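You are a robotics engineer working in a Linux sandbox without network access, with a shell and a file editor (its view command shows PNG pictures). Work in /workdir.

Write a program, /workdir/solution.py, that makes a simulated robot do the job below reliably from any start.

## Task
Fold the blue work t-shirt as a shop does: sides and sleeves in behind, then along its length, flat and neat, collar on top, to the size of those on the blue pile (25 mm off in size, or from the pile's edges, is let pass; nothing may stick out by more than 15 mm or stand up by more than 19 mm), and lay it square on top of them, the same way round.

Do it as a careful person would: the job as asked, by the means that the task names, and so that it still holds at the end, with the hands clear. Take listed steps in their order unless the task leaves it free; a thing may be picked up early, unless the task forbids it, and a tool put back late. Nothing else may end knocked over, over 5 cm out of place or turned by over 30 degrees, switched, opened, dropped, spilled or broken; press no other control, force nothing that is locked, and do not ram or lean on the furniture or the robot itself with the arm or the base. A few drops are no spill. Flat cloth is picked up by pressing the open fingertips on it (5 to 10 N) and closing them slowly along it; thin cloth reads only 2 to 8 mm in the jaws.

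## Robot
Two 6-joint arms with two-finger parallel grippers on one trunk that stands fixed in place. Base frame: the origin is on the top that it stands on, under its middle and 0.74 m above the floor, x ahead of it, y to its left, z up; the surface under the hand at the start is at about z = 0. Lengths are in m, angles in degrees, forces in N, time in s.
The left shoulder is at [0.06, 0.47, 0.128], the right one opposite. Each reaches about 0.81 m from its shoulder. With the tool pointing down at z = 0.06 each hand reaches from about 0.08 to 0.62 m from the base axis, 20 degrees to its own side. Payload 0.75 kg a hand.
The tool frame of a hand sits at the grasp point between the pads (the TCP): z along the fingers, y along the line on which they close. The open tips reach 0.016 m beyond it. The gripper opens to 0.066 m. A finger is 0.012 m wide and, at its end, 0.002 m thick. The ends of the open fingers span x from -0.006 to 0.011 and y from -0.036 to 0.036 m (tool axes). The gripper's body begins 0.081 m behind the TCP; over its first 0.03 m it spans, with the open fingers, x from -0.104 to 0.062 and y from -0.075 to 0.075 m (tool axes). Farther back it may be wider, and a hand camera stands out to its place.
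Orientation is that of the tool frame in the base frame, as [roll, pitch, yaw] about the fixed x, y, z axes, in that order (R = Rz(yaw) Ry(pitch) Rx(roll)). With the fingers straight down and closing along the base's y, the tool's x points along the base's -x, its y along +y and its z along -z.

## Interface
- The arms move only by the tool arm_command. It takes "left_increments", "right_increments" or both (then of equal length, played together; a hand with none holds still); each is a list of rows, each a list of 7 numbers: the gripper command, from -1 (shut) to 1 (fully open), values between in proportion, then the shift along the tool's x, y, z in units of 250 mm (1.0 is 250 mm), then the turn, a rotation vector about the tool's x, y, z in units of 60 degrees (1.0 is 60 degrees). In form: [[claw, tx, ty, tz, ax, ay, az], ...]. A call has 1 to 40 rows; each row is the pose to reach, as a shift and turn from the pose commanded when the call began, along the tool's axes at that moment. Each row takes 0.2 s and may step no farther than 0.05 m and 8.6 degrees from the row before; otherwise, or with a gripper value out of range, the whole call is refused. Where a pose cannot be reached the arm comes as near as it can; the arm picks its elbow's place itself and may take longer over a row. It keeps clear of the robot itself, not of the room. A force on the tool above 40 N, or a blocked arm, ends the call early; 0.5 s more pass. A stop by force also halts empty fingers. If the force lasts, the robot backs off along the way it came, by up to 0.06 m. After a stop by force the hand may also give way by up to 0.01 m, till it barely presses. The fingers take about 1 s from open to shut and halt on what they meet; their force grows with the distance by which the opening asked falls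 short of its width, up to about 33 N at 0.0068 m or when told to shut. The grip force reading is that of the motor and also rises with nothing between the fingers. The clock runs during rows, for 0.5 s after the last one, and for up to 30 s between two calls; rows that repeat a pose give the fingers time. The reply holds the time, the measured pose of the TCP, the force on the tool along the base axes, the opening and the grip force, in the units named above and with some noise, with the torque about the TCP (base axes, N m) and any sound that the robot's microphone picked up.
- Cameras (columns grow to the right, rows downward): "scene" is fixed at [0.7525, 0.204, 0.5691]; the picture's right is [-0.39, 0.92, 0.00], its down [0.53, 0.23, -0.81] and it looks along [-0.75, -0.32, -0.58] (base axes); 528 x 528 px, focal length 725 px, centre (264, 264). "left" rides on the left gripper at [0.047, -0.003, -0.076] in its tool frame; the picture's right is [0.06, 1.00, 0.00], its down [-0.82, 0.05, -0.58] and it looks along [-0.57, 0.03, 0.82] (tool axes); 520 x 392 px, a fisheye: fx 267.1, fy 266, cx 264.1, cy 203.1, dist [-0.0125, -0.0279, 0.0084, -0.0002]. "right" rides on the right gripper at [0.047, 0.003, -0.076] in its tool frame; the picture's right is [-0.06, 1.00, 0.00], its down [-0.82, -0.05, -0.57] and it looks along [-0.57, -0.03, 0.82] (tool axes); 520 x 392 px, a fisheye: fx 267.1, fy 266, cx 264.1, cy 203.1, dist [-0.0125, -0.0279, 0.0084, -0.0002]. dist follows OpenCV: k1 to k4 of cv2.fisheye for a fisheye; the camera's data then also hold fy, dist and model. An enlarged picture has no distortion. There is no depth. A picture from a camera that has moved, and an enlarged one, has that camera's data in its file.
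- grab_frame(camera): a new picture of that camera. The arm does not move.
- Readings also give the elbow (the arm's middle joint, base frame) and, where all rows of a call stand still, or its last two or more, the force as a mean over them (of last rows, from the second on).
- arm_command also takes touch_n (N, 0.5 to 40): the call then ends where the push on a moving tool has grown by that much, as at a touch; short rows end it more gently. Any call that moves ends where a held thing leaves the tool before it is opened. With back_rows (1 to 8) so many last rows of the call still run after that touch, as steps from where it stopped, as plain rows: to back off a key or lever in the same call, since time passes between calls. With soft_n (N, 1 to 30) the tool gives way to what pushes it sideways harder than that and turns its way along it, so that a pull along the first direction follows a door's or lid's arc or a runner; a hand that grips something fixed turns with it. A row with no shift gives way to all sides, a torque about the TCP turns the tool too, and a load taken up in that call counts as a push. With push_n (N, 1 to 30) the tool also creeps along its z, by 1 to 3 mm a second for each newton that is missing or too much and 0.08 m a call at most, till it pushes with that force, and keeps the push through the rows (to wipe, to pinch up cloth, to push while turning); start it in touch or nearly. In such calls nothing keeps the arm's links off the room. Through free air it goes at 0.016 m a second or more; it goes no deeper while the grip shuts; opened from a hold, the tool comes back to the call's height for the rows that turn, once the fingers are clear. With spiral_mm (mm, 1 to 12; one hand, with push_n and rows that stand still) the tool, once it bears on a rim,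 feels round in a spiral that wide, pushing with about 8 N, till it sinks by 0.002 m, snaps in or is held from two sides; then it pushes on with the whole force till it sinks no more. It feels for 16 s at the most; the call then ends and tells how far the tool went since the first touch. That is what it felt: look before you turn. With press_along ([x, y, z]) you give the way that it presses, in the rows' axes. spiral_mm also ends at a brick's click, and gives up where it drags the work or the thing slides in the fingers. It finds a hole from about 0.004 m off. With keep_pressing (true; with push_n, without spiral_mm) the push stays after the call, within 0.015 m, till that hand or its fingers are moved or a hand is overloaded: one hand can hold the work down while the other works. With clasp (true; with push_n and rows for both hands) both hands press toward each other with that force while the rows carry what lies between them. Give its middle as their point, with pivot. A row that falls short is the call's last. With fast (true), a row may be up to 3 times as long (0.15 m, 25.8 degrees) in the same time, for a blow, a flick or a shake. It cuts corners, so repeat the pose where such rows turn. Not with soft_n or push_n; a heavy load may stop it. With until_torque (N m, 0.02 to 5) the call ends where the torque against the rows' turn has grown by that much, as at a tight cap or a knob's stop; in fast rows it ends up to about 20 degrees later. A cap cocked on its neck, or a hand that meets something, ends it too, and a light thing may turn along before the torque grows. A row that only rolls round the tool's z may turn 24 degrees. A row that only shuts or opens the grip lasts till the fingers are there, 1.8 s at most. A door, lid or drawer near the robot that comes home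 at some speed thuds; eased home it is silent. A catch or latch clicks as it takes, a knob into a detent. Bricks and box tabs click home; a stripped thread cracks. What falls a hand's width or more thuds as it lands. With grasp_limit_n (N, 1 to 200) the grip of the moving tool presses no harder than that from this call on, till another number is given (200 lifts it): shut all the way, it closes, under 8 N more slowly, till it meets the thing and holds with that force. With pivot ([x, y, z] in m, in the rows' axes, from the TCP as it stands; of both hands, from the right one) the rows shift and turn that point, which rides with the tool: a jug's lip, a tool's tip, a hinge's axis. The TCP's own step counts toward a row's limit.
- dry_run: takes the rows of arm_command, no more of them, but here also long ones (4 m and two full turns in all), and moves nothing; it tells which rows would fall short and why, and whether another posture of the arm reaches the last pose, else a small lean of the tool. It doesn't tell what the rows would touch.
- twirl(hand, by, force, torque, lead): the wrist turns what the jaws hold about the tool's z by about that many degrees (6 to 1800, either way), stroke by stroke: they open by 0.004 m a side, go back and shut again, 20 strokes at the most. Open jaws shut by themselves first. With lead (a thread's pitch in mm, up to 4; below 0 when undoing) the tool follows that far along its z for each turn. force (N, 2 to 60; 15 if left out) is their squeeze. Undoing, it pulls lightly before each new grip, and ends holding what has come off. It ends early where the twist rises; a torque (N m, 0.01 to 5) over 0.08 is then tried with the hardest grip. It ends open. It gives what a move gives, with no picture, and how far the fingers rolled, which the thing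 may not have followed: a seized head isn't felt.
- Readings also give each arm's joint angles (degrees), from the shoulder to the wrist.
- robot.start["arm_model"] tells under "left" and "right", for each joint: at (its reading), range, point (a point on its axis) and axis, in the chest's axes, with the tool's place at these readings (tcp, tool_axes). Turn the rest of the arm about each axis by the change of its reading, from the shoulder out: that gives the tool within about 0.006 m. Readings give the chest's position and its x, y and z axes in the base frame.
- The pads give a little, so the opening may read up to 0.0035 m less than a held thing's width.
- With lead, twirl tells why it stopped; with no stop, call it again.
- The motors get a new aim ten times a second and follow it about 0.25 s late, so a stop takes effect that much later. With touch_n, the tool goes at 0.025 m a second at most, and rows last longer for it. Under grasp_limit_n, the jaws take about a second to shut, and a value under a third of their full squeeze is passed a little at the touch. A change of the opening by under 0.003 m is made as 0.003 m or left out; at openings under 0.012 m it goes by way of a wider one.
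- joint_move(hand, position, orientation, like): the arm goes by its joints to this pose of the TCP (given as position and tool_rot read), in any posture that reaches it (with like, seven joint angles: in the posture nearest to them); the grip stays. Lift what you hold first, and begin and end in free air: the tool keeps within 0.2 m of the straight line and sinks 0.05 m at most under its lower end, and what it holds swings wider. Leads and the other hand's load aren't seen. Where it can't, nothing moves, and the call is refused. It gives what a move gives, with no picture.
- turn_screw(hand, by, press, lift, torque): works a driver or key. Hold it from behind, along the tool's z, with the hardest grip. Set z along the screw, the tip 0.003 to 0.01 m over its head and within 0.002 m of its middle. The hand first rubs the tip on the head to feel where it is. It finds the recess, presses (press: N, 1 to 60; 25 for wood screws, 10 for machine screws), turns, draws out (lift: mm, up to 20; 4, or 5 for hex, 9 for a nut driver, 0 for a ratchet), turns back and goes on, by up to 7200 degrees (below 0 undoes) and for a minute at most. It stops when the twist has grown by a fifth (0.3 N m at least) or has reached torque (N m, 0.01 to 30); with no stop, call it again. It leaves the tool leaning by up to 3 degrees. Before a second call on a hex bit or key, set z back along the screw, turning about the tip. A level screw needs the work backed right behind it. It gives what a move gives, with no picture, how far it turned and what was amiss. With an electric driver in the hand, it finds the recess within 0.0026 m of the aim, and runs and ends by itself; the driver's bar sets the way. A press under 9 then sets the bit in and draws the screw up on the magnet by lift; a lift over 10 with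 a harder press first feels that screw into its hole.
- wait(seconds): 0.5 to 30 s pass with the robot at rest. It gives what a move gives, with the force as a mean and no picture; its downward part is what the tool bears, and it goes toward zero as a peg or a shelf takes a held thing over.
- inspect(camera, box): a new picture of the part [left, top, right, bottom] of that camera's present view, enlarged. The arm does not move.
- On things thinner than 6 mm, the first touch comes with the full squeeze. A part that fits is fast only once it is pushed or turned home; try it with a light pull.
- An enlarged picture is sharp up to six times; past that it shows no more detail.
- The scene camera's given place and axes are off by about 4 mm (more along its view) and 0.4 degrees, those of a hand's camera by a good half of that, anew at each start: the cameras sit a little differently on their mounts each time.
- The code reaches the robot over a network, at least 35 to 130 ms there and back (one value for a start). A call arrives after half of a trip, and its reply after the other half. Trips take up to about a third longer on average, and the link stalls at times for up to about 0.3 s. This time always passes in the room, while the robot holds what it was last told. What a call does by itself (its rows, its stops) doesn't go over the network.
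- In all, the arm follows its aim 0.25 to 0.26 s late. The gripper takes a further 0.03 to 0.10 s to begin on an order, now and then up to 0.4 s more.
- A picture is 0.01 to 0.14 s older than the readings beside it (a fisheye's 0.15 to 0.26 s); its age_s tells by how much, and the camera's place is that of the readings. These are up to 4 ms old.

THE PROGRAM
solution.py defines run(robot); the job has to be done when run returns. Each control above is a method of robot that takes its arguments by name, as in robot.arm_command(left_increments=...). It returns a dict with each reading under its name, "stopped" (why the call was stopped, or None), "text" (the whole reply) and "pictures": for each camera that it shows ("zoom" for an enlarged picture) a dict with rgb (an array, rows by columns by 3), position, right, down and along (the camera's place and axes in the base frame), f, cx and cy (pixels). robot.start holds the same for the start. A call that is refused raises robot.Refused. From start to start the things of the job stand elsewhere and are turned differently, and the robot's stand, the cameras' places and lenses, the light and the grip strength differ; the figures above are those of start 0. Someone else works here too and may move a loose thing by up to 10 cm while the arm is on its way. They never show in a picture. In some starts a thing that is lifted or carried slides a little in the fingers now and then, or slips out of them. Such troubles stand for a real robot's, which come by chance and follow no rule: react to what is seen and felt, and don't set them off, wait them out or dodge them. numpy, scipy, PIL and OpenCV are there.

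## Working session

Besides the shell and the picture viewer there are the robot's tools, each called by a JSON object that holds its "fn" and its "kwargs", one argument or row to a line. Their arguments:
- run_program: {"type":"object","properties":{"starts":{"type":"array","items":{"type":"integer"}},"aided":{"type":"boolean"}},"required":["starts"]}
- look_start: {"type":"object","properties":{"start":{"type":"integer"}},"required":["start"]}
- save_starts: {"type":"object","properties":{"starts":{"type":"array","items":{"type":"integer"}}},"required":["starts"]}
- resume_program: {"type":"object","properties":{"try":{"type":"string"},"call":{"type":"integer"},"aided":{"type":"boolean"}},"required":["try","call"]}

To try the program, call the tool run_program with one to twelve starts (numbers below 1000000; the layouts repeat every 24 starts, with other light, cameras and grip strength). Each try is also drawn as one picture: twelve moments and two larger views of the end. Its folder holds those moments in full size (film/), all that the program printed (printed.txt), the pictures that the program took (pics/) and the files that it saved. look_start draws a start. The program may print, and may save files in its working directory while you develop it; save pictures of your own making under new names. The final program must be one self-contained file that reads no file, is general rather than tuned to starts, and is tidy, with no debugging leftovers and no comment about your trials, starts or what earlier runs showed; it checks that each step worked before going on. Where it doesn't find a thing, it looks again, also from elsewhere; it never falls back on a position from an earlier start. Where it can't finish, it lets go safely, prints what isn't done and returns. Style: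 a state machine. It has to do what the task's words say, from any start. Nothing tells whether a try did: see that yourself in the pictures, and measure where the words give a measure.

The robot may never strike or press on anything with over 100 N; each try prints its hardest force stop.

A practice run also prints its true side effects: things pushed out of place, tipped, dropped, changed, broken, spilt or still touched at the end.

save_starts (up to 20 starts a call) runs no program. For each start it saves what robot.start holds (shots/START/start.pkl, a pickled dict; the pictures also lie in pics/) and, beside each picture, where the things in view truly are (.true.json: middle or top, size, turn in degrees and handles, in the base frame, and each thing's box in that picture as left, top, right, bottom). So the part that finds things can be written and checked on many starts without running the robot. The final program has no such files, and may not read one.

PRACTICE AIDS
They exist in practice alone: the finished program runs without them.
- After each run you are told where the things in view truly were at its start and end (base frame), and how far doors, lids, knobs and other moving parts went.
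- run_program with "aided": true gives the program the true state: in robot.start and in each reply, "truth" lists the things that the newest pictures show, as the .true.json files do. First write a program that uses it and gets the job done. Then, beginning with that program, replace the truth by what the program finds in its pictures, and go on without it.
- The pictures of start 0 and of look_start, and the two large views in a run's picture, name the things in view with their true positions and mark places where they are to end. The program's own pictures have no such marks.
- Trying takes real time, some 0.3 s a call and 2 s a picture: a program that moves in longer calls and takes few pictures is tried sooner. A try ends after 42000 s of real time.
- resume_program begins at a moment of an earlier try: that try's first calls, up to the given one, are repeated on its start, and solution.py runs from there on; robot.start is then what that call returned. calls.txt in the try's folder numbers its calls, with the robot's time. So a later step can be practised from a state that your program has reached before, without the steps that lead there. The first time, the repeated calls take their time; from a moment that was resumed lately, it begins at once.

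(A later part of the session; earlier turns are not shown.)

View /workdir/viz/s.png

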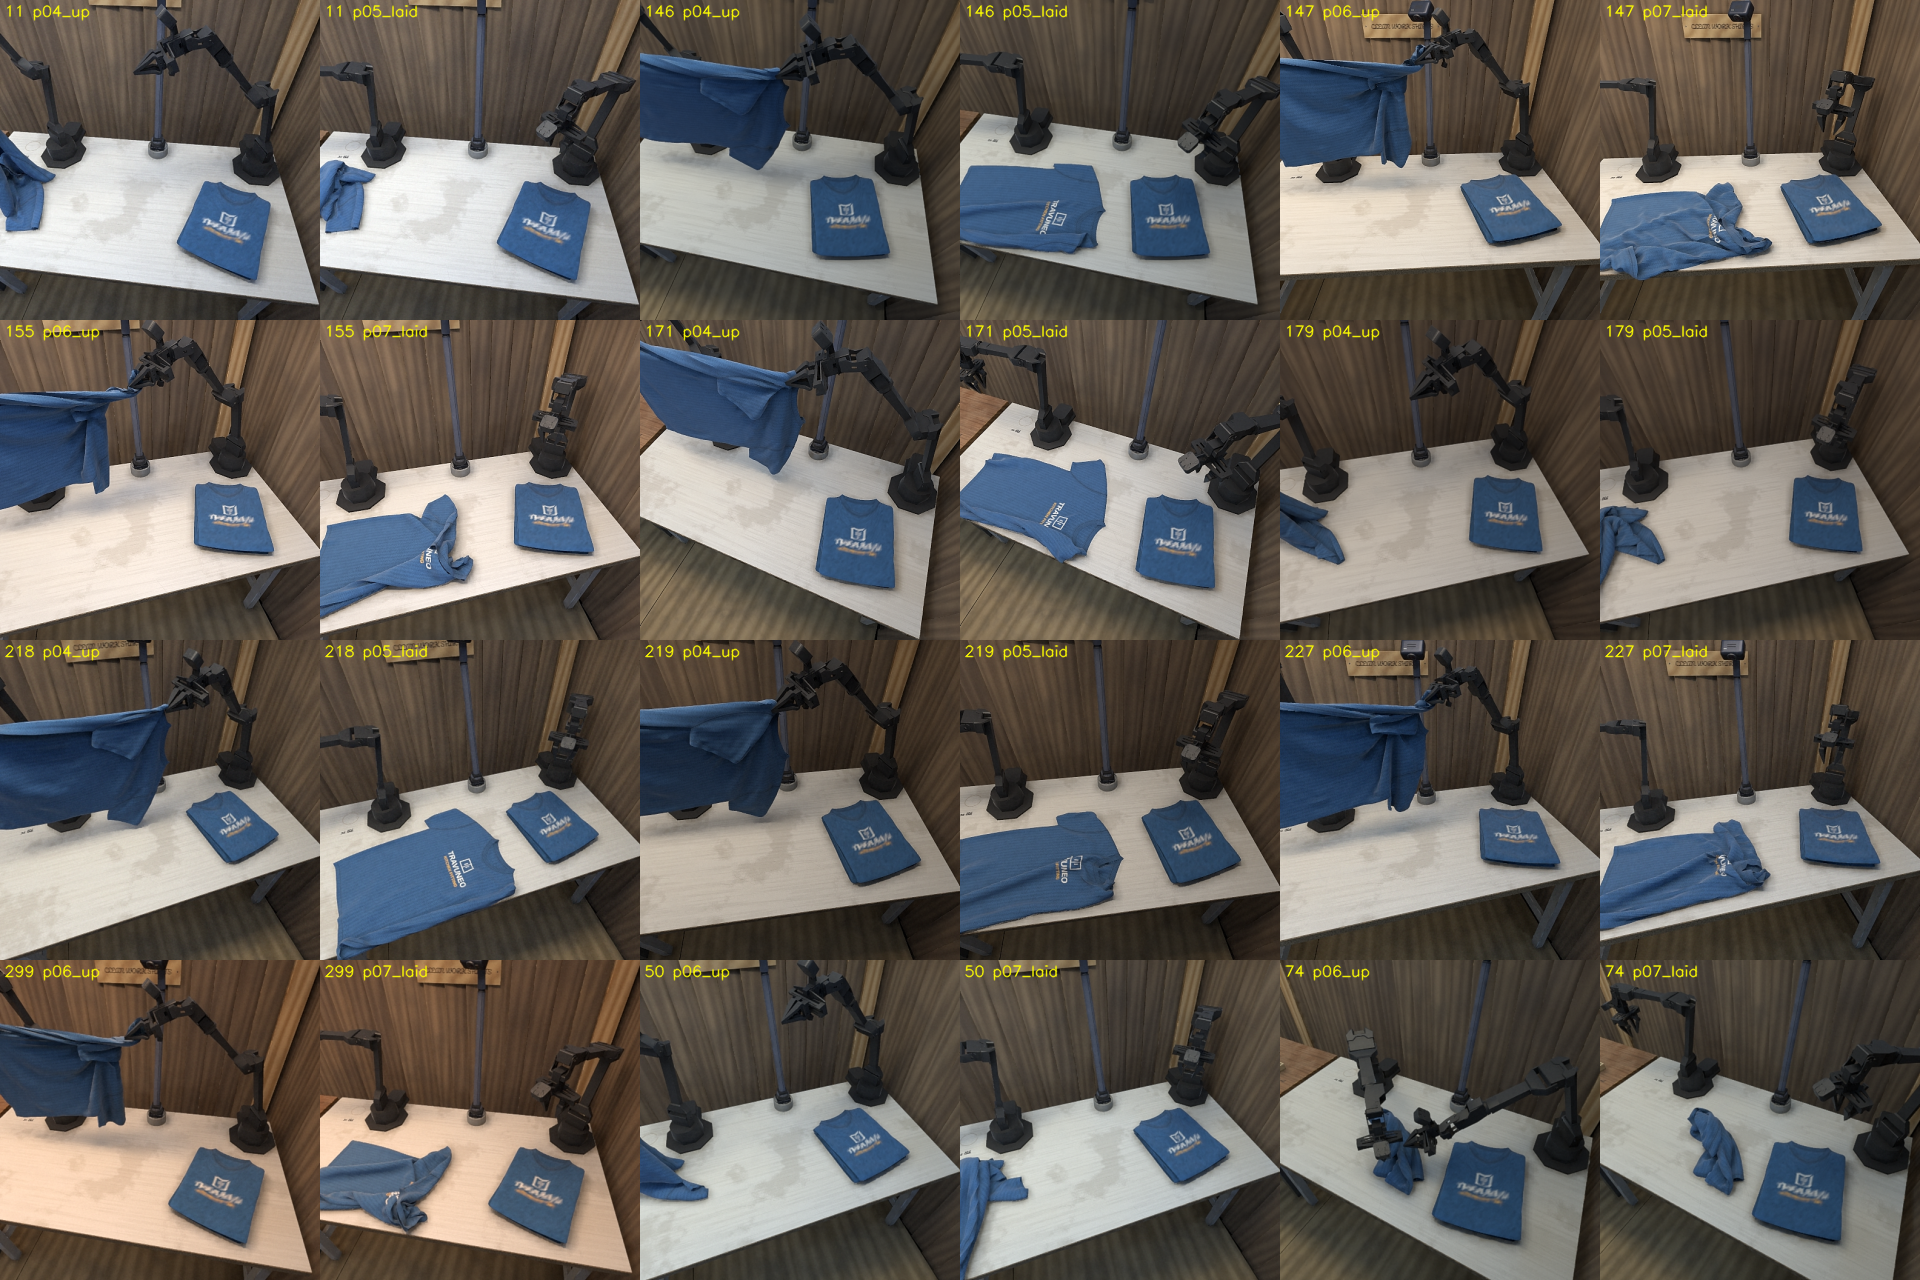

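```bash
cd /workdir && ls -la . dev runs | head -100 && cat dev/lib.py
```

```text
.:
total 40
drwxr-xr-x  8 agent agent 4096 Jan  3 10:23 .
drwxr-xr-x 22 root  root  4096 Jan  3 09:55 ..
drwxr-xr-x  3 agent agent 4096 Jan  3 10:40 dev
drwxr-xr-x  2 agent agent 4096 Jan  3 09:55 pics
drwxr-xr-x 23 agent agent 4096 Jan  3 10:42 runs
drwxr-xr-x 66 agent agent 4096 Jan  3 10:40 shots
-rw-r--r--  1 agent agent 2398 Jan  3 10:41 solution.py
drwxr-xr-x  3 agent agent 4096 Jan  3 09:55 start0
drwxr-xr-x  2 agent agent 4096 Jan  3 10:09 viz

dev:
total 48
drwxr-xr-x 3 agent agent 4096 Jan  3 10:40 .
drwxr-xr-x 8 agent agent 4096 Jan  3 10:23 ..
drwxr-xr-x 2 agent agent 4096 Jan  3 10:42 __pycache__
-rw-r--r-- 1 agent agent 2696 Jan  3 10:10 cam.py
-rw-r--r-- 1 agent agent 2234 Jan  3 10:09 kin.py
-rw-r--r-- 1 agent agent 5537 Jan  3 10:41 lib.py
-rw-r--r-- 1 agent agent  539 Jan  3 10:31 msheet.py
-rw-r--r-- 1 agent agent  630 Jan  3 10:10 osheet.py
-rw-r--r-- 1 agent agent  987 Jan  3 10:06 overview.py
-rw-r--r-- 1 agent agent 1264 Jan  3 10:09 sheet.py
-rw-r--r-- 1 agent agent  585 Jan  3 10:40 views.py

runs:
total 92
drwxr-xr-x 23 agent agent 4096 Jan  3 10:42 .
drwxr-xr-x  8 agent agent 4096 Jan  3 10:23 ..
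drwxr-xr-x  3 agent agent 4096 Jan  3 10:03 002_start1
drwxr-xr-x  4 agent agent 4096 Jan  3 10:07 004_start0
drwxr-xr-x  4 agent agent 4096 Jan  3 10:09 005_start11
drwxr-xr-x  4 agent agent 4096 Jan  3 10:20 006_start11
drwxr-xr-x  4 agent agent 4096 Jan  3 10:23 007_start11
drwxr-xr-x  4 agent agent 4096 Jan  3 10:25 008_start11
drwxr-xr-x  4 agent agent 4096 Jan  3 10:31 009_start11
drwxr-xr-x  4 agent agent 4096 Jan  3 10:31 009_start35
drwxr-xr-x  4 agent agent 4096 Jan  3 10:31 009_start59
drwxr-xr-x  4 agent agent 4096 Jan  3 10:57 012_start11
drwxr-xr-x  4 agent agent 4096 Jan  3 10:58 012_start146
drwxr-xr-x  4 agent agent 4096 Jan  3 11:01 012_start147
drwxr-xr-x  4 agent agent 4096 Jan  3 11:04 012_start155
drwxr-xr-x  4 agent agent 4096 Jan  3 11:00 012_start171
drwxr-xr-x  4 agent agent 4096 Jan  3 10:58 012_start179
drwxr-xr-x  4 agent agent 4096 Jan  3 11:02 012_start218
drwxr-xr-x  4 agent agent 4096 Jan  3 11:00 012_start219
drwxr-xr-x  4 agent agent 4096 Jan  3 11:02 012_start227
drwxr-xr-x  4 agent agent 4096 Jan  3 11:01 012_start299
drwxr-xr-x  4 agent agent 4096 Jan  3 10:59 012_start50
drwxr-xr-x  4 agent agent 4096 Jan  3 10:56 012_start74
import numpy as np, time, cv2, os, pickle
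from scipy.spatial.transform import Rotation as Rot, Slerp
from kin import *
np.set_printoptions(precision=3,suppress=True,linewidth=200)
HANDS=('left','right')
class Bot:
    def __init__(s,robot):
        s.robot=robot; s.r=robot.start; s.n=0; s.t0=time.time(); s.log=[]
        s.grip={h:(-1 if s.r[h+'_gripper_force']>5 else min(1,s.r[h+'_gripper_width']/.033-1)) for h in HANDS}
        s.pics=[]
    def pos(s,h): return np.array(s.r[h+'_position'])
    def rot(s,h): return Rot.from_euler('xyz',s.r[h+'_tool_rot'],degrees=True).as_matrix()
    def force(s,h): return np.array(s.r[h+'_wrist_force'])
    def call(s,name,**k):
        r=getattr(s.robot,name)(**k); s.n+=1
        if 'left_position' in r: s.r=r
        if 'truth' in r: s.truth=r['truth']
        if r.get('stopped'): print('  stopped:',r['stopped'])
        for key in r:
            if 'short' in key or 'sound' in key or 'hear' in key: print('  ',key,r[key])
        return r
    def say(s,tag=''):
        print(f"[{s.n} t={s.r['time_s']} real={time.time()-s.t0:.0f}] {tag}",*[f"{h[0].upper()} {s.pos(h)} F{s.force(h)} w{s.r[h+'_gripper_width']} g{s.r[h+'_gripper_force']}" for h in HANDS],flush=True)
    def play(s,paths,**k):
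        """paths: hand -> list of (p,R,grip) in the base frame, relative to the pose read now"""
        n=len(next(iter(paths.values())))
        ref={h:(s.pos(h),s.rot(h)) for h in paths}
        for i in range(0,n,40):
            a={}
            for h,P in paths.items():
                p0,R0=ref[h]
                a[h+'_increments']=[[float(np.clip(g,-1,1)),*(R0.T@(p-p0)/.25).tolist(),*(Rot.from_matrix(R0.T@R).as_rotvec(degrees=True)/60).tolist()] for p,R,g in P[i:i+40]]
                ref[h]=P[i:i+40][-1][:2]; s.grip[h]=P[i:i+40][-1][2]
            r=s.call('arm_command',**a,**k)
            if r.get('stopped'): break
        return r
    def path(s,way,step=.04,turn=8,hold=0):
        """way: list of dicts hand -> (p,R[,grip])"""
        hands=sorted({h for w in way for h in w})
        cur={h:(s.pos(h),s.rot(h),s.grip[h]) for h in hands}; out={h:[] for h in hands}
        for w in way:
            nxt={}
            for h in hands:
                t=tuple(w.get(h,()))+(None,)*3
                nxt[h]=tuple(cur[h][i] if t[i] is None else (np.array(t[i],float) if i<2 else t[i]) for i in range(3))
            n=1
            for h in hands:
                n=max(n,np.linalg.norm(nxt[h][0]-cur[h][0])/w.get('step',step),np.degrees(Rot.from_matrix(cur[h][1].T@nxt[h][1]).magnitude())/turn)
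            n=int(np.ceil(n))
            for h in hands:
                rv=Rot.from_matrix(cur[h][1].T@nxt[h][1]).as_rotvec()
                for i in range(1,n+1):
                    out[h].append((cur[h][0]+(nxt[h][0]-cur[h][0])*i/n,cur[h][1]@Rot.from_rotvec(rv*i/n).as_matrix(),cur[h][2]+(nxt[h][2]-cur[h][2])*i/n))
            cur=nxt
        for h in hands: out[h]+=[out[h][-1]]*hold
        return out
    def go(s,*way,step=.04,turn=8,hold=0,**k):
        P=s.path(way,step,turn,hold)
        for h in P:
            m=min(margin(h,p,R) for p,R,g in P[h])
            if m<0: print('  !! margin',h,round(m,1),ik(h,*P[h][-1][:2]))
        return s.play(P,**k)
    def shot(s,cam,box=None,name=None):
        r=s.call('grab_frame',camera=cam) if box is None else s.call('inspect',camera=cam,box=[int(b) for b in box])
        p=dict(next(iter(r['pictures'].values()))); p['cam']=cam; p['read']={k:v for k,v in s.r.items() if k not in('pictures','text')}; p['truth']=r.get('truth')
        name=name or cam
        s.pics.append(p); pickle.dump(p,open(f'p{len(s.pics):02d}_{name}.pkl','wb'))
        return p
    def shirt(s):
        for t in getattr(s,'truth',None) or s.robot.start.get('truth',[]):
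            if 'neck' in t: return t
def START(): return int(os.getcwd().split('start')[-1].split('_')[0])
def lean(h,p,yaw=None,extra=4,least=0):
    """least tilt away from the shoulder that reaches p"""
    az=azim(h,p)
    for t in range(least,100,2):
        R=tool(az if yaw is None else yaw,t,az)
        if margin(h,p,R)>extra: return R
    print('  !! unreachable',h,p); return R
def tipz(R,w=.066):
    c=np.array([[x,y,.016] for x in(-.006,.011) for y in(-w/2-.003,w/2+.003)])@R.T
    return -c[:,2].min()
def claw(w): return min(1,w/.033-1)
def pinch(b,T,press=7,z0=0.0,high=.06,top=.02,w=.066):
    """T: hand -> (xy,R)"""
    b.go({h:([*p,z0+high+tipz(R,w)],R,claw(w)) for h,(p,R) in T.items()},{h:([*p,z0+top+tipz(R,w)],R) for h,(p,R) in T.items()},step=.049)
    g={}
    for h,(p,R) in T.items():
        r=np.linalg.norm(np.array(p)-shoulder(h)[:2]); k=min(3.4,.35/r/r)
        g[h]=([*p,z0+.002+tipz(R,w)-press/k/1000],R)
    b.go(g,step=.02); b.say('pressed')
    b.go({h:(None,None,-1) for h in T}); b.say('shut')
def W(l,r,yl=None,yr=None): return {'left':(l,lean('left',l,yl)),'right':(r,lean('right',r,yr))}
def turn_of(b):
    t=b.robot.start['truth'][0]['own_corners']
    return np.degrees(np.angle((complex(*t[2][:2])-complex(*t[0][:2]))/(complex(*REF11[1])-complex(*REF11[0]))))
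def sim2(b,ref,pt):
    """point given for the reference shirt pose -> this start"""
    t=b.robot.start['truth'][0]['own_corners']
    a0,a2=complex(*ref[0]),complex(*ref[1]); b0,b2=complex(*t[0][:2]),complex(*t[2][:2])
    z=b0+(complex(*pt)-a0)*(b2-b0)/(a2-a0); return np.array([z.real,z.imag])
REF11=((.507,.038),(.277,-.361))
def tell(b):
    t=b.shirt(); print('   truth',t['own_corners'],'N',t['neck'],'open',t['lies_open'],'top',t['top_z'],flush=True)
```

```bash
cd /workdir && cat dev/kin.py dev/cam.py dev/sheet.py dev/msheet.py dev/osheet.py solution.py
```

```text
import numpy as np
from scipy.spatial.transform import Rotation as Rot
SIDE={'left':1,'right':-1}
def Rx(a): return Rot.from_euler('x',a,degrees=True).as_matrix()
def Ry(a): return Rot.from_euler('y',a,degrees=True).as_matrix()
def Rz(a): return Rot.from_euler('z',a,degrees=True).as_matrix()
DOWN=np.diag([-1.,1,-1])
L1=np.hypot(.3,.06);L2=.3;L3=.2;OFF=np.degrees(np.arctan2(.06,.3))
LIM=np.array([[-175,175],[-104,70],[2,178],[-175,175],[-105,126],[-175,175.]])
def shoulder(h): return np.array([.06,.47*SIDE[h],.128])
def fk(h,q):
    s=-SIDE[h]
    A=Rz(s*q[0]); e=shoulder(h)+A@Ry(q[1]+OFF)@[0,0,L1]
    B=A@Ry(q[1]+q[2]); w=e+B@[0,0,L2]
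    R=B@Rz(s*q[3])@Ry(q[4])@Rz(s*q[5])
    return w+R[:,2]*L3,R
def ik(h,p,R):
    s=-SIDE[h]
    w=np.asarray(p)-R[:,2]*L3-shoulder(h)
    az=np.degrees(np.arctan2(w[1],w[0])); r=np.hypot(w[0],w[1]); d=np.hypot(r,w[2])
    c=(d*d-L1*L1-L2*L2)/(2*L1*L2)
    if abs(c)>1: return None
    b=np.arccos(c); a=np.degrees(np.arctan2(r,w[2])-np.arctan2(L2*np.sin(b),L1+L2*np.cos(b)))
    q2=a-OFF; q3=np.degrees(b)+OFF
    W=(Rz(az)@Ry(q2+q3)).T@R
    q5=np.degrees(np.arccos(np.clip(W[2,2],-1,1)))
    q4=np.degrees(np.arctan2(W[1,2],W[0,2])); q6=np.degrees(np.arctan2(W[2,1],-W[2,0]))
    return np.array([s*az,q2,q3,s*q4,q5,s*q6])
def margin(h,p,R):
    q=ik(h,p,R)
    if q is None: return -99
    m=np.minimum(q-LIM[:,0],LIM[:,1]-q); m[2]=min(m[2],q[2]-OFF-10)
    return m.min()
def tool(yaw=0,tilt=0,toward=0):
    """fingers down, turned by yaw, then leaned by tilt so that the tips point toward the azimuth"""
    return Rz(toward)@Ry(-tilt)@Rz(yaw-toward)@DOWN
def azim(h,p):
    d=np.asarray(p)[:2]-shoulder(h)[:2]; return np.degrees(np.arctan2(d[1],d[0]))
if __name__=='__main__':
    print(fk('left',[50.8,11.3,66.2,.1,103.4,50.5]), fk('right',[50.7,9.2,78.9,.1,92.7,50.4]))
    print(ik('left',[0.3171, 0.1546, 0.2752],DOWN),ik('right',[0.3154, -0.1575, 0.225],DOWN))
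    for tilt in (-20,0,15,30,45,60,90):
        print('tilt',tilt)
        for z in (0.016,.1,.2,.3,.4,.5,.6,.7):
            rs=[r for r in np.arange(.1,.85,.01) if margin('right',[.06+r,-.47,z],tool(0,tilt,0))>2]
            print('  ',z,(round(min(rs),2),round(max(rs),2)) if rs else None,end='')
        print()
import numpy as np, cv2
def axes(p): return np.array([p['right'],p['down'],p['along']],float)
def project(p,X):
    c=(np.asarray(X,float)-p['position'])@axes(p).T
    x,y,z=c[...,0],c[...,1],c[...,2]
    if p.get('model')=='fisheye':
        r=np.hypot(x,y)+1e-12; t=np.arctan2(r,z); k=p['dist']; t2=t*t
        d=t*(1+t2*(k[0]+t2*(k[1]+t2*(k[2]+t2*k[3]))))
        d=np.where(t<1.25,d,9)
        return np.stack([p['cx']+p['f']*d*x/r,p['cy']+p['fy']*d*y/r],-1)
    z=np.where(z>1e-3,z,1e-9)
    return np.stack([p['cx']+p['f']*x/z,p['cy']+p.get('fy',p['f'])*y/z],-1)
def rays(p,uv):
    uv=np.asarray(uv,float); a=(uv[...,0]-p['cx'])/p['f']; b=(uv[...,1]-p['cy'])/p.get('fy',p['f'])
    if p.get('model')=='fisheye':
        d=np.hypot(a,b)+1e-12; t=d.copy(); k=p['dist']
        for _ in range(12):
            t2=t*t; t=d/(1+t2*(k[0]+t2*(k[1]+t2*(k[2]+t2*k[3]))))
        v=np.stack([np.sin(t)*a/d,np.sin(t)*b/d,np.cos(t)],-1)
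    else: v=np.stack([a,b,np.ones_like(a)],-1)
    return v@axes(p)
def hit(p,uv,z=0):
    v=rays(p,uv); return p['position']+v*((z-p['position'][2])/v[...,2])[...,None]
def ortho(p,xr=(-.15,.75),yr=(-.8,.8),res=.002,z=0):
    X,Y=np.meshgrid(np.arange(xr[0],xr[1],res),np.arange(yr[0],yr[1],res),indexing='ij')
    uv=np.clip(project(p,np.stack([X,Y,np.full_like(X,z)],-1)),-1e4,1e4).astype(np.float32)
    return cv2.remap(p['rgb'],uv[...,0]-.5,uv[...,1]-.5,cv2.INTER_LINEAR)
def grid(im,xr,yr,res,truth=None,step=.1):
    im=im.copy(); o=im.copy()
    P=lambda q:(int(round((q[1]-yr[0])/res)),int(round((q[0]-xr[0])/res)))
    for x in np.arange(np.ceil(xr[0]/step)*step,xr[1],step):
        cv2.line(o,P((x,yr[0])),P((x,yr[1])),(255,60,60),1)
    for y in np.arange(np.ceil(yr[0]/step)*step,yr[1],step):
        cv2.line(o,P((xr[0],y)),P((xr[1],y)),(255,60,60),1)
    im=cv2.addWeighted(im,.7,o,.3,0)
    for x in np.arange(np.ceil(xr[0]/step)*step,xr[1],step): cv2.putText(im,f'{x:.2f}',(2,P((x,0))[1]-2),0,.35,(255,0,0),1,cv2.LINE_AA)
    for y in np.arange(np.ceil(yr[0]/step)*step,yr[1],step): cv2.putText(im,f'{y:.2f}',(P((0,y))[0]+2,im.shape[0]-4),0,.35,(255,0,0),1,cv2.LINE_AA)
    for t in truth or []:
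        if 'neck' in t:
            for i,q in enumerate(t['own_corners']+[t['neck']]):
                cv2.circle(im,P(q),3,(0,255,0),1); cv2.putText(im,'0123N'[i],(P(q)[0]+3,P(q)[1]-3),0,.4,(0,255,0),1)
        elif 'folded' in t['name']:
            a=np.radians(t['yaw']); u=np.array([np.cos(a),np.sin(a)]); v=np.array([-u[1],u[0]])
            c=[np.array(t['centre'][:2])+u*i*t['size'][0]/2+v*j*t['size'][1]/2 for i,j in((1,1),(1,-1),(-1,-1),(-1,1))]
            cv2.polylines(im,[np.array([P(q) for q in c])],True,(255,255,0),1)
    return im
import sys,glob,pickle,cv2,numpy as np,os
def sheet(ims,out,cols=4,w=480,labels=None):
    cells=[]
    for i,im in enumerate(ims):
        s=w/im.shape[1]; c=cv2.resize(im,None,fx=s,fy=s,interpolation=cv2.INTER_AREA if s<1 else cv2.INTER_CUBIC)
        c=cv2.resize(c,(w,c.shape[0])).copy()
        if labels: cv2.putText(c,labels[i],(4,16),0,.5,(255,255,0),1,cv2.LINE_AA)
        cells.append(c)
    rows=[]
    for i in range(0,len(cells),cols):
        r=cells[i:i+cols]; h=max(c.shape[0] for c in r)
        row=np.zeros((h,w*min(cols,len(cells)),3),np.uint8)
        for j,c in enumerate(r): row[:c.shape[0],j*w:(j+1)*w]=c
        rows.append(row)
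    cv2.imwrite(out,np.vstack(rows)[...,::-1])
def lastrun(): return sorted(glob.glob('/workdir/runs/*'),key=os.path.getmtime)[-1]
if __name__=='__main__':
    a=sys.argv[1:]
    run=lastrun() if not a or a[0]=='-' else glob.glob(f'/workdir/runs/{a[0]}*')[0]
    cols=int(a[1]) if len(a)>1 else 4; w=int(a[2]) if len(a)>2 else 400
    fs=sorted(glob.glob(run+'/p*.pkl'))
    if len(a)>3: fs=[f for f in fs if any(k in os.path.basename(f) for k in a[3].split(','))]
    sheet([pickle.load(open(f,'rb'))['rgb'] for f in fs],'/workdir/viz/s.png',cols,w,[os.path.basename(f)[:-4] for f in fs]); print(run,len(fs))
import sys,glob,pickle,os; sys.path.insert(0,'/workdir/dev')
from sheet import *
a=sys.argv[1:]; runs=sorted(glob.glob('/workdir/runs/*'))[-int(a[0]):] if len(a[0])<3 else [glob.glob(f'/workdir/runs/{k}*')[0] for k in a[0].split(',')]
fs=[f for r in runs for f in sorted(glob.glob(r+'/p*.pkl')) if len(a)<4 or any(k in os.path.basename(f) for k in a[3].split(','))]
sheet([pickle.load(open(f,'rb'))['rgb'] for f in fs],'/workdir/viz/s.png',int(a[1]),int(a[2]),[f.split('/')[-2].split('start')[1]+' '+os.path.basename(f)[:-4] for f in fs])
import sys,glob,pickle,os; sys.path.insert(0,'/workdir/dev')
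from cam import *; from sheet import *
a=sys.argv[1:]
run=lastrun() if a[0]=='-' else glob.glob(f'/workdir/runs/{a[0]}*')[0]
fs=[f for f in sorted(glob.glob(run+'/p*.pkl')) if any(k in os.path.basename(f) for k in a[1].split(','))]
cols=int(a[2]); w=int(a[3]); r=[float(x) for x in a[4:]]; r=r or [-.15,.75,-.8,.8]; z=r[4] if len(r)>4 else 0
res=(r[3]-r[2])/w
ims=[]
for f in fs:
    p=pickle.load(open(f,'rb')); ims.append(grid(ortho(p,r[:2],r[2:4],res,z),r[:2],r[2:4],res,p.get('truth')))
sheet(ims,'/workdir/viz/s.png',cols,w,[os.path.basename(f)[:-4] for f in fs])
import sys; sys.path.insert(0,'/workdir/dev')
from lib import *
V={218:(0,0),74:(1,0),146:(0,1),50:(1,1),171:(0,0),147:(1,0),179:(0,1),299:(1,1),11:(0,2),227:(1,2),219:(0,2),155:(1,2)}
def run(robot):
    b=Bot(robot); hand,lay=V[START()]
    def see(n): b.shot('scene',name=n); b.say(n); tell(b)
    S=sim2(b,REF11,(.445,-.407)); H=sim2(b,REF11,(.447,-.105)); a=turn_of(b)
    b.go({'left':([.25,.2,.2],lean('left',[.25,.2,.2])),'right':([*S,.15],tool(a-10))},step=.049)
    pinch(b,{'right':(S,tool(a-10))},w=.055)
    if hand:
        p=np.array([.27,-.1,.27]); Rr=tool(65,75,65); Rl=tool(-75,75,-75)
        b.go({'right':([S[0]-.03,S[1]+.03,.15],tool(a,15,20)),'left':(p+[-.02,.16,-.02],Rl,1)},{'right':(p,Rr),'left':(p+[-.02,.08,-.025],Rl,1)},step=.049); see('offer'); b.shot('left')
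        p=b.pos('right')
        b.go({'left':(p+[0,-.012,-.027],Rl,1)}); b.shot('left')
        b.go({'left':(None,None,-1)}); b.say('taken')
        b.go({'right':(None,None,.3)},{'right':(p-Rr[:,2]*.08+[0,0,.03],Rr,.3)}); see('handed')
        q=[.17,.0,.2]
        b.go({'left':(q,lean('left',q,least=40)),'right':([H[0]-.03,H[1]-.05,.16],lean('right',[*H,.1]))},step=.049)
    else:
        q=[.17,-.05]
        b.go({'right':([S[0]-.03,S[1]+.03,.15],tool(a))},{'right':([.2,-.2,.18],tool(90))},{'right':([*q,.03],tool(120))},step=.049)
        b.go({'right':(None,None,.3)},{'right':([.22,-.15,.14],tool(90))}); see('put')
        R=tool(-60); b.go({'left':([*q,.12],R),'right':([H[0]-.03,H[1]-.05,.16],lean('right',[*H,.1]))},step=.049); b.shot('left')
        pinch(b,{'left':(q,R)},w=.055)
        q=[.17,.02,.1]; b.go({'left':(q,R)})
    pinch(b,{'right':(H,lean('right',[*H,.1]))},w=.055); see('both')
    D=.585 if hand else .605
    yl=-.03
    b.go(W([.2,.0,.25],[.43,H[1]-.08,.2]),W([.24,yl,.45],[.35,-.5,.45]),W([.24,yl,.55],[.24,yl-D,.58]),step=.049); see('up')
    if lay==0:
        b.go(W([.15,yl,.52],[.22,yl-D,.56]),W([.2,yl,.42],[.25,yl-D,.46]),W([.56,yl,.07],[.61,yl-D,.08]),step=.04)
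    elif lay==1:
        b.go(W([.17,yl,.47],[.23,yl-D,.50]),W([.42,yl,.2],[.48,yl-D,.22]),W([.56,yl,.06],[.61,yl-D,.06]),step=.04)
    else:
        b.go(W([.2,yl,.45],[.24,yl-D,.48]),W([.52,yl,.05],[.57,yl-D,.05]),step=.04)
    b.go({h:(None,None,.2) for h in HANDS},W([.5,.05,.2],[.55,-.68,.2]),W([.25,.3,.3],[.1,-.75,.25]),step=.049); see('laid')
    b.shot('scene',[0,130,400,528],name='zoom')
```

View /workdir/start0/pics/000_scene.png

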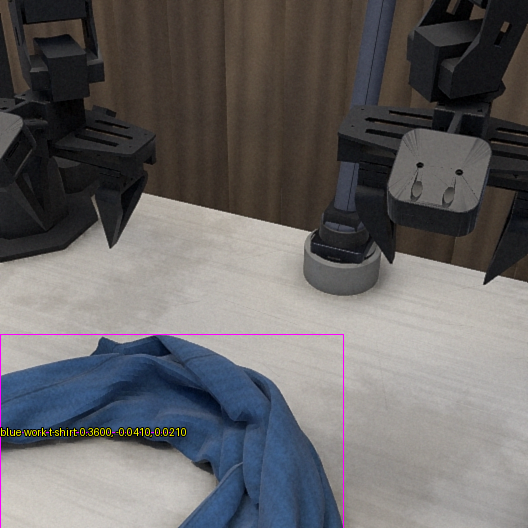

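```bash
cd /workdir && python dev/osheet.py 012_start218 laid,zoom 2 800 -0.05 0.7 -0.85 0.15 0.004 && ls runs/012_start218 && cat runs/012_start218/printed.txt | tail -30 && cat shots/218/pics/*scene*.true.json 2>/dev/null | head -80; ls shots/218
```

```text
calls.txt
film
film.png
p01_put.pkl
p02_left.pkl
p03_both.pkl
p04_up.pkl
p05_laid.pkl
p06_zoom.pkl
pics
printed.txt
solution.py
[3 t=4.3 real=18] pressed L [0.249 0.204 0.199] F[-3.5  5.6 -2. ] w0.0659 g0.1 R [ 0.509 -0.417  0.017] F[ 2.1 -0.9 14.5] w0.0542 g0.0
[4 t=7.0 real=97] shut L [0.249 0.204 0.199] F[-2.9  5.3 -1.5] w0.0659 g0.1 R [ 0.508 -0.402  0.017] F[-1.4  4.1  6.9] w0.0048 g26.2
[7 t=13.8 real=510] put L [0.249 0.204 0.199] F[-3.9  5.4 -2.9] w0.0659 g0.2 R [ 0.221 -0.144  0.135] F[4.6 7.8 0.2] w0.043 g0.0
   truth [[0.511, 0.032, 0.013], [0.488, -0.131, 0.002], [0.127, -0.223, 0.004], [0.341, -0.128, 0.041]] N [0.142, -0.181, 0.041] open 0.21 top 0.071
[11 t=18.3 real=574] pressed L [ 0.17  -0.051  0.018] F[ 1.  -2.2 13.9] w0.055 g0.9 R [ 0.435 -0.172  0.162] F[-9.4 -7.4 -4.3] w0.043 g0.0
[12 t=23.9 real=761] shut L [ 0.184 -0.047  0.016] F[2.1 3.5 8.9] w0.0018 g4.6 R [ 0.435 -0.172  0.162] F[-8.8 -8.1 -3.1] w0.043 g0.1
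[15 t=27.6 real=877] pressed L [0.157 0.016 0.083] F[  2.4 -11.5  -2.4] w0.0016 g4.4 R [ 0.473 -0.117  0.022] F[ 4.8  3.5 15.8] w0.0544 g0.0
[16 t=33.3 real=1015] shut L [0.157 0.016 0.083] F[  2.4 -11.5  -2.8] w0.0016 g4.2 R [ 0.465 -0.106  0.02 ] F[ 4.7  8.2 14.2] w0.0058 g4.0
[17 t=33.3 real=1019] both L [0.157 0.016 0.083] F[  2.4 -11.5  -2.8] w0.0016 g4.2 R [ 0.465 -0.106  0.02 ] F[ 4.7  8.2 14.2] w0.0058 g4.0
   truth [[0.511, 0.033, 0.012], [0.471, -0.095, 0.006], [0.111, -0.152, 0.006], [0.334, -0.124, 0.043]] N [0.114, -0.122, 0.036] open 0.21 top 0.089
[19 t=38.3 real=1113] up L [ 0.242 -0.026  0.552] F[-1.5  3.  -8.1] w0.0016 g4.4 R [ 0.241 -0.633  0.581] F[ -0.7   4.4 -12.1] w0.0035 g31.7
   truth [[0.212, -0.685, 0.171], [0.238, -0.647, 0.583], [0.253, -0.134, 0.415], [0.24, -0.146, 0.043]] N [0.225, -0.032, 0.408] open 0.1 top 0.599
[22 t=47.9 real=1197] laid L [0.251 0.301 0.298] F[ 4.3 -3.3  4.3] w0.0395 g0.1 R [ 0.099 -0.756  0.243] F[ 0.9 -1.4 -1.7] w0.0395 g0.1
   truth [[0.275, -0.696, 0.002], [0.595, -0.639, 0.016], [0.49, -0.142, 0.001], [0.161, -0.16, 0.001]] N [0.443, -0.024, 0.002] open 0.78 top 0.038
{"time_s": 0.0, "things": [{"name": "blue work t-shirt", "centre": [0.35, -0.206, 0.021], "corners": [[0.525, -0.424, 0.001], [0.51, 0.032, 0.012], [0.322, -0.038, 0.001], [0.297, -0.388, 0.025]], "top_z": 0.081, "own_corners": [[0.51, 0.032, 0.012], [0.488, -0.131, 0.002], [0.335, -0.394, 0.008], [0.347, -0.131, 0.035]], "lies_open": 0.23, "neck": [0.371, -0.405, 0.002], "box": [127, 300, 331, 436]}, {"name": "folded blue work t-shirt", "centre": [0.347, 0.246, 0.029], "size": [0.286, 0.372, 0.02], "yaw": 102.0, "tilt": 0, "foot_top_z": [0.02, 0.039], "box": [309, 249, 460, 365]}, {"name": "folded blue work t-shirt", "centre": [0.334, 0.234, 0.009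], "size": [0.286, 0.372, 0.02], "yaw": 100.0, "tilt": 0, "foot_top_z": [-0.004, 0.022], "box": [307, 271, 454, 368]}]}pics
start.pkl
```

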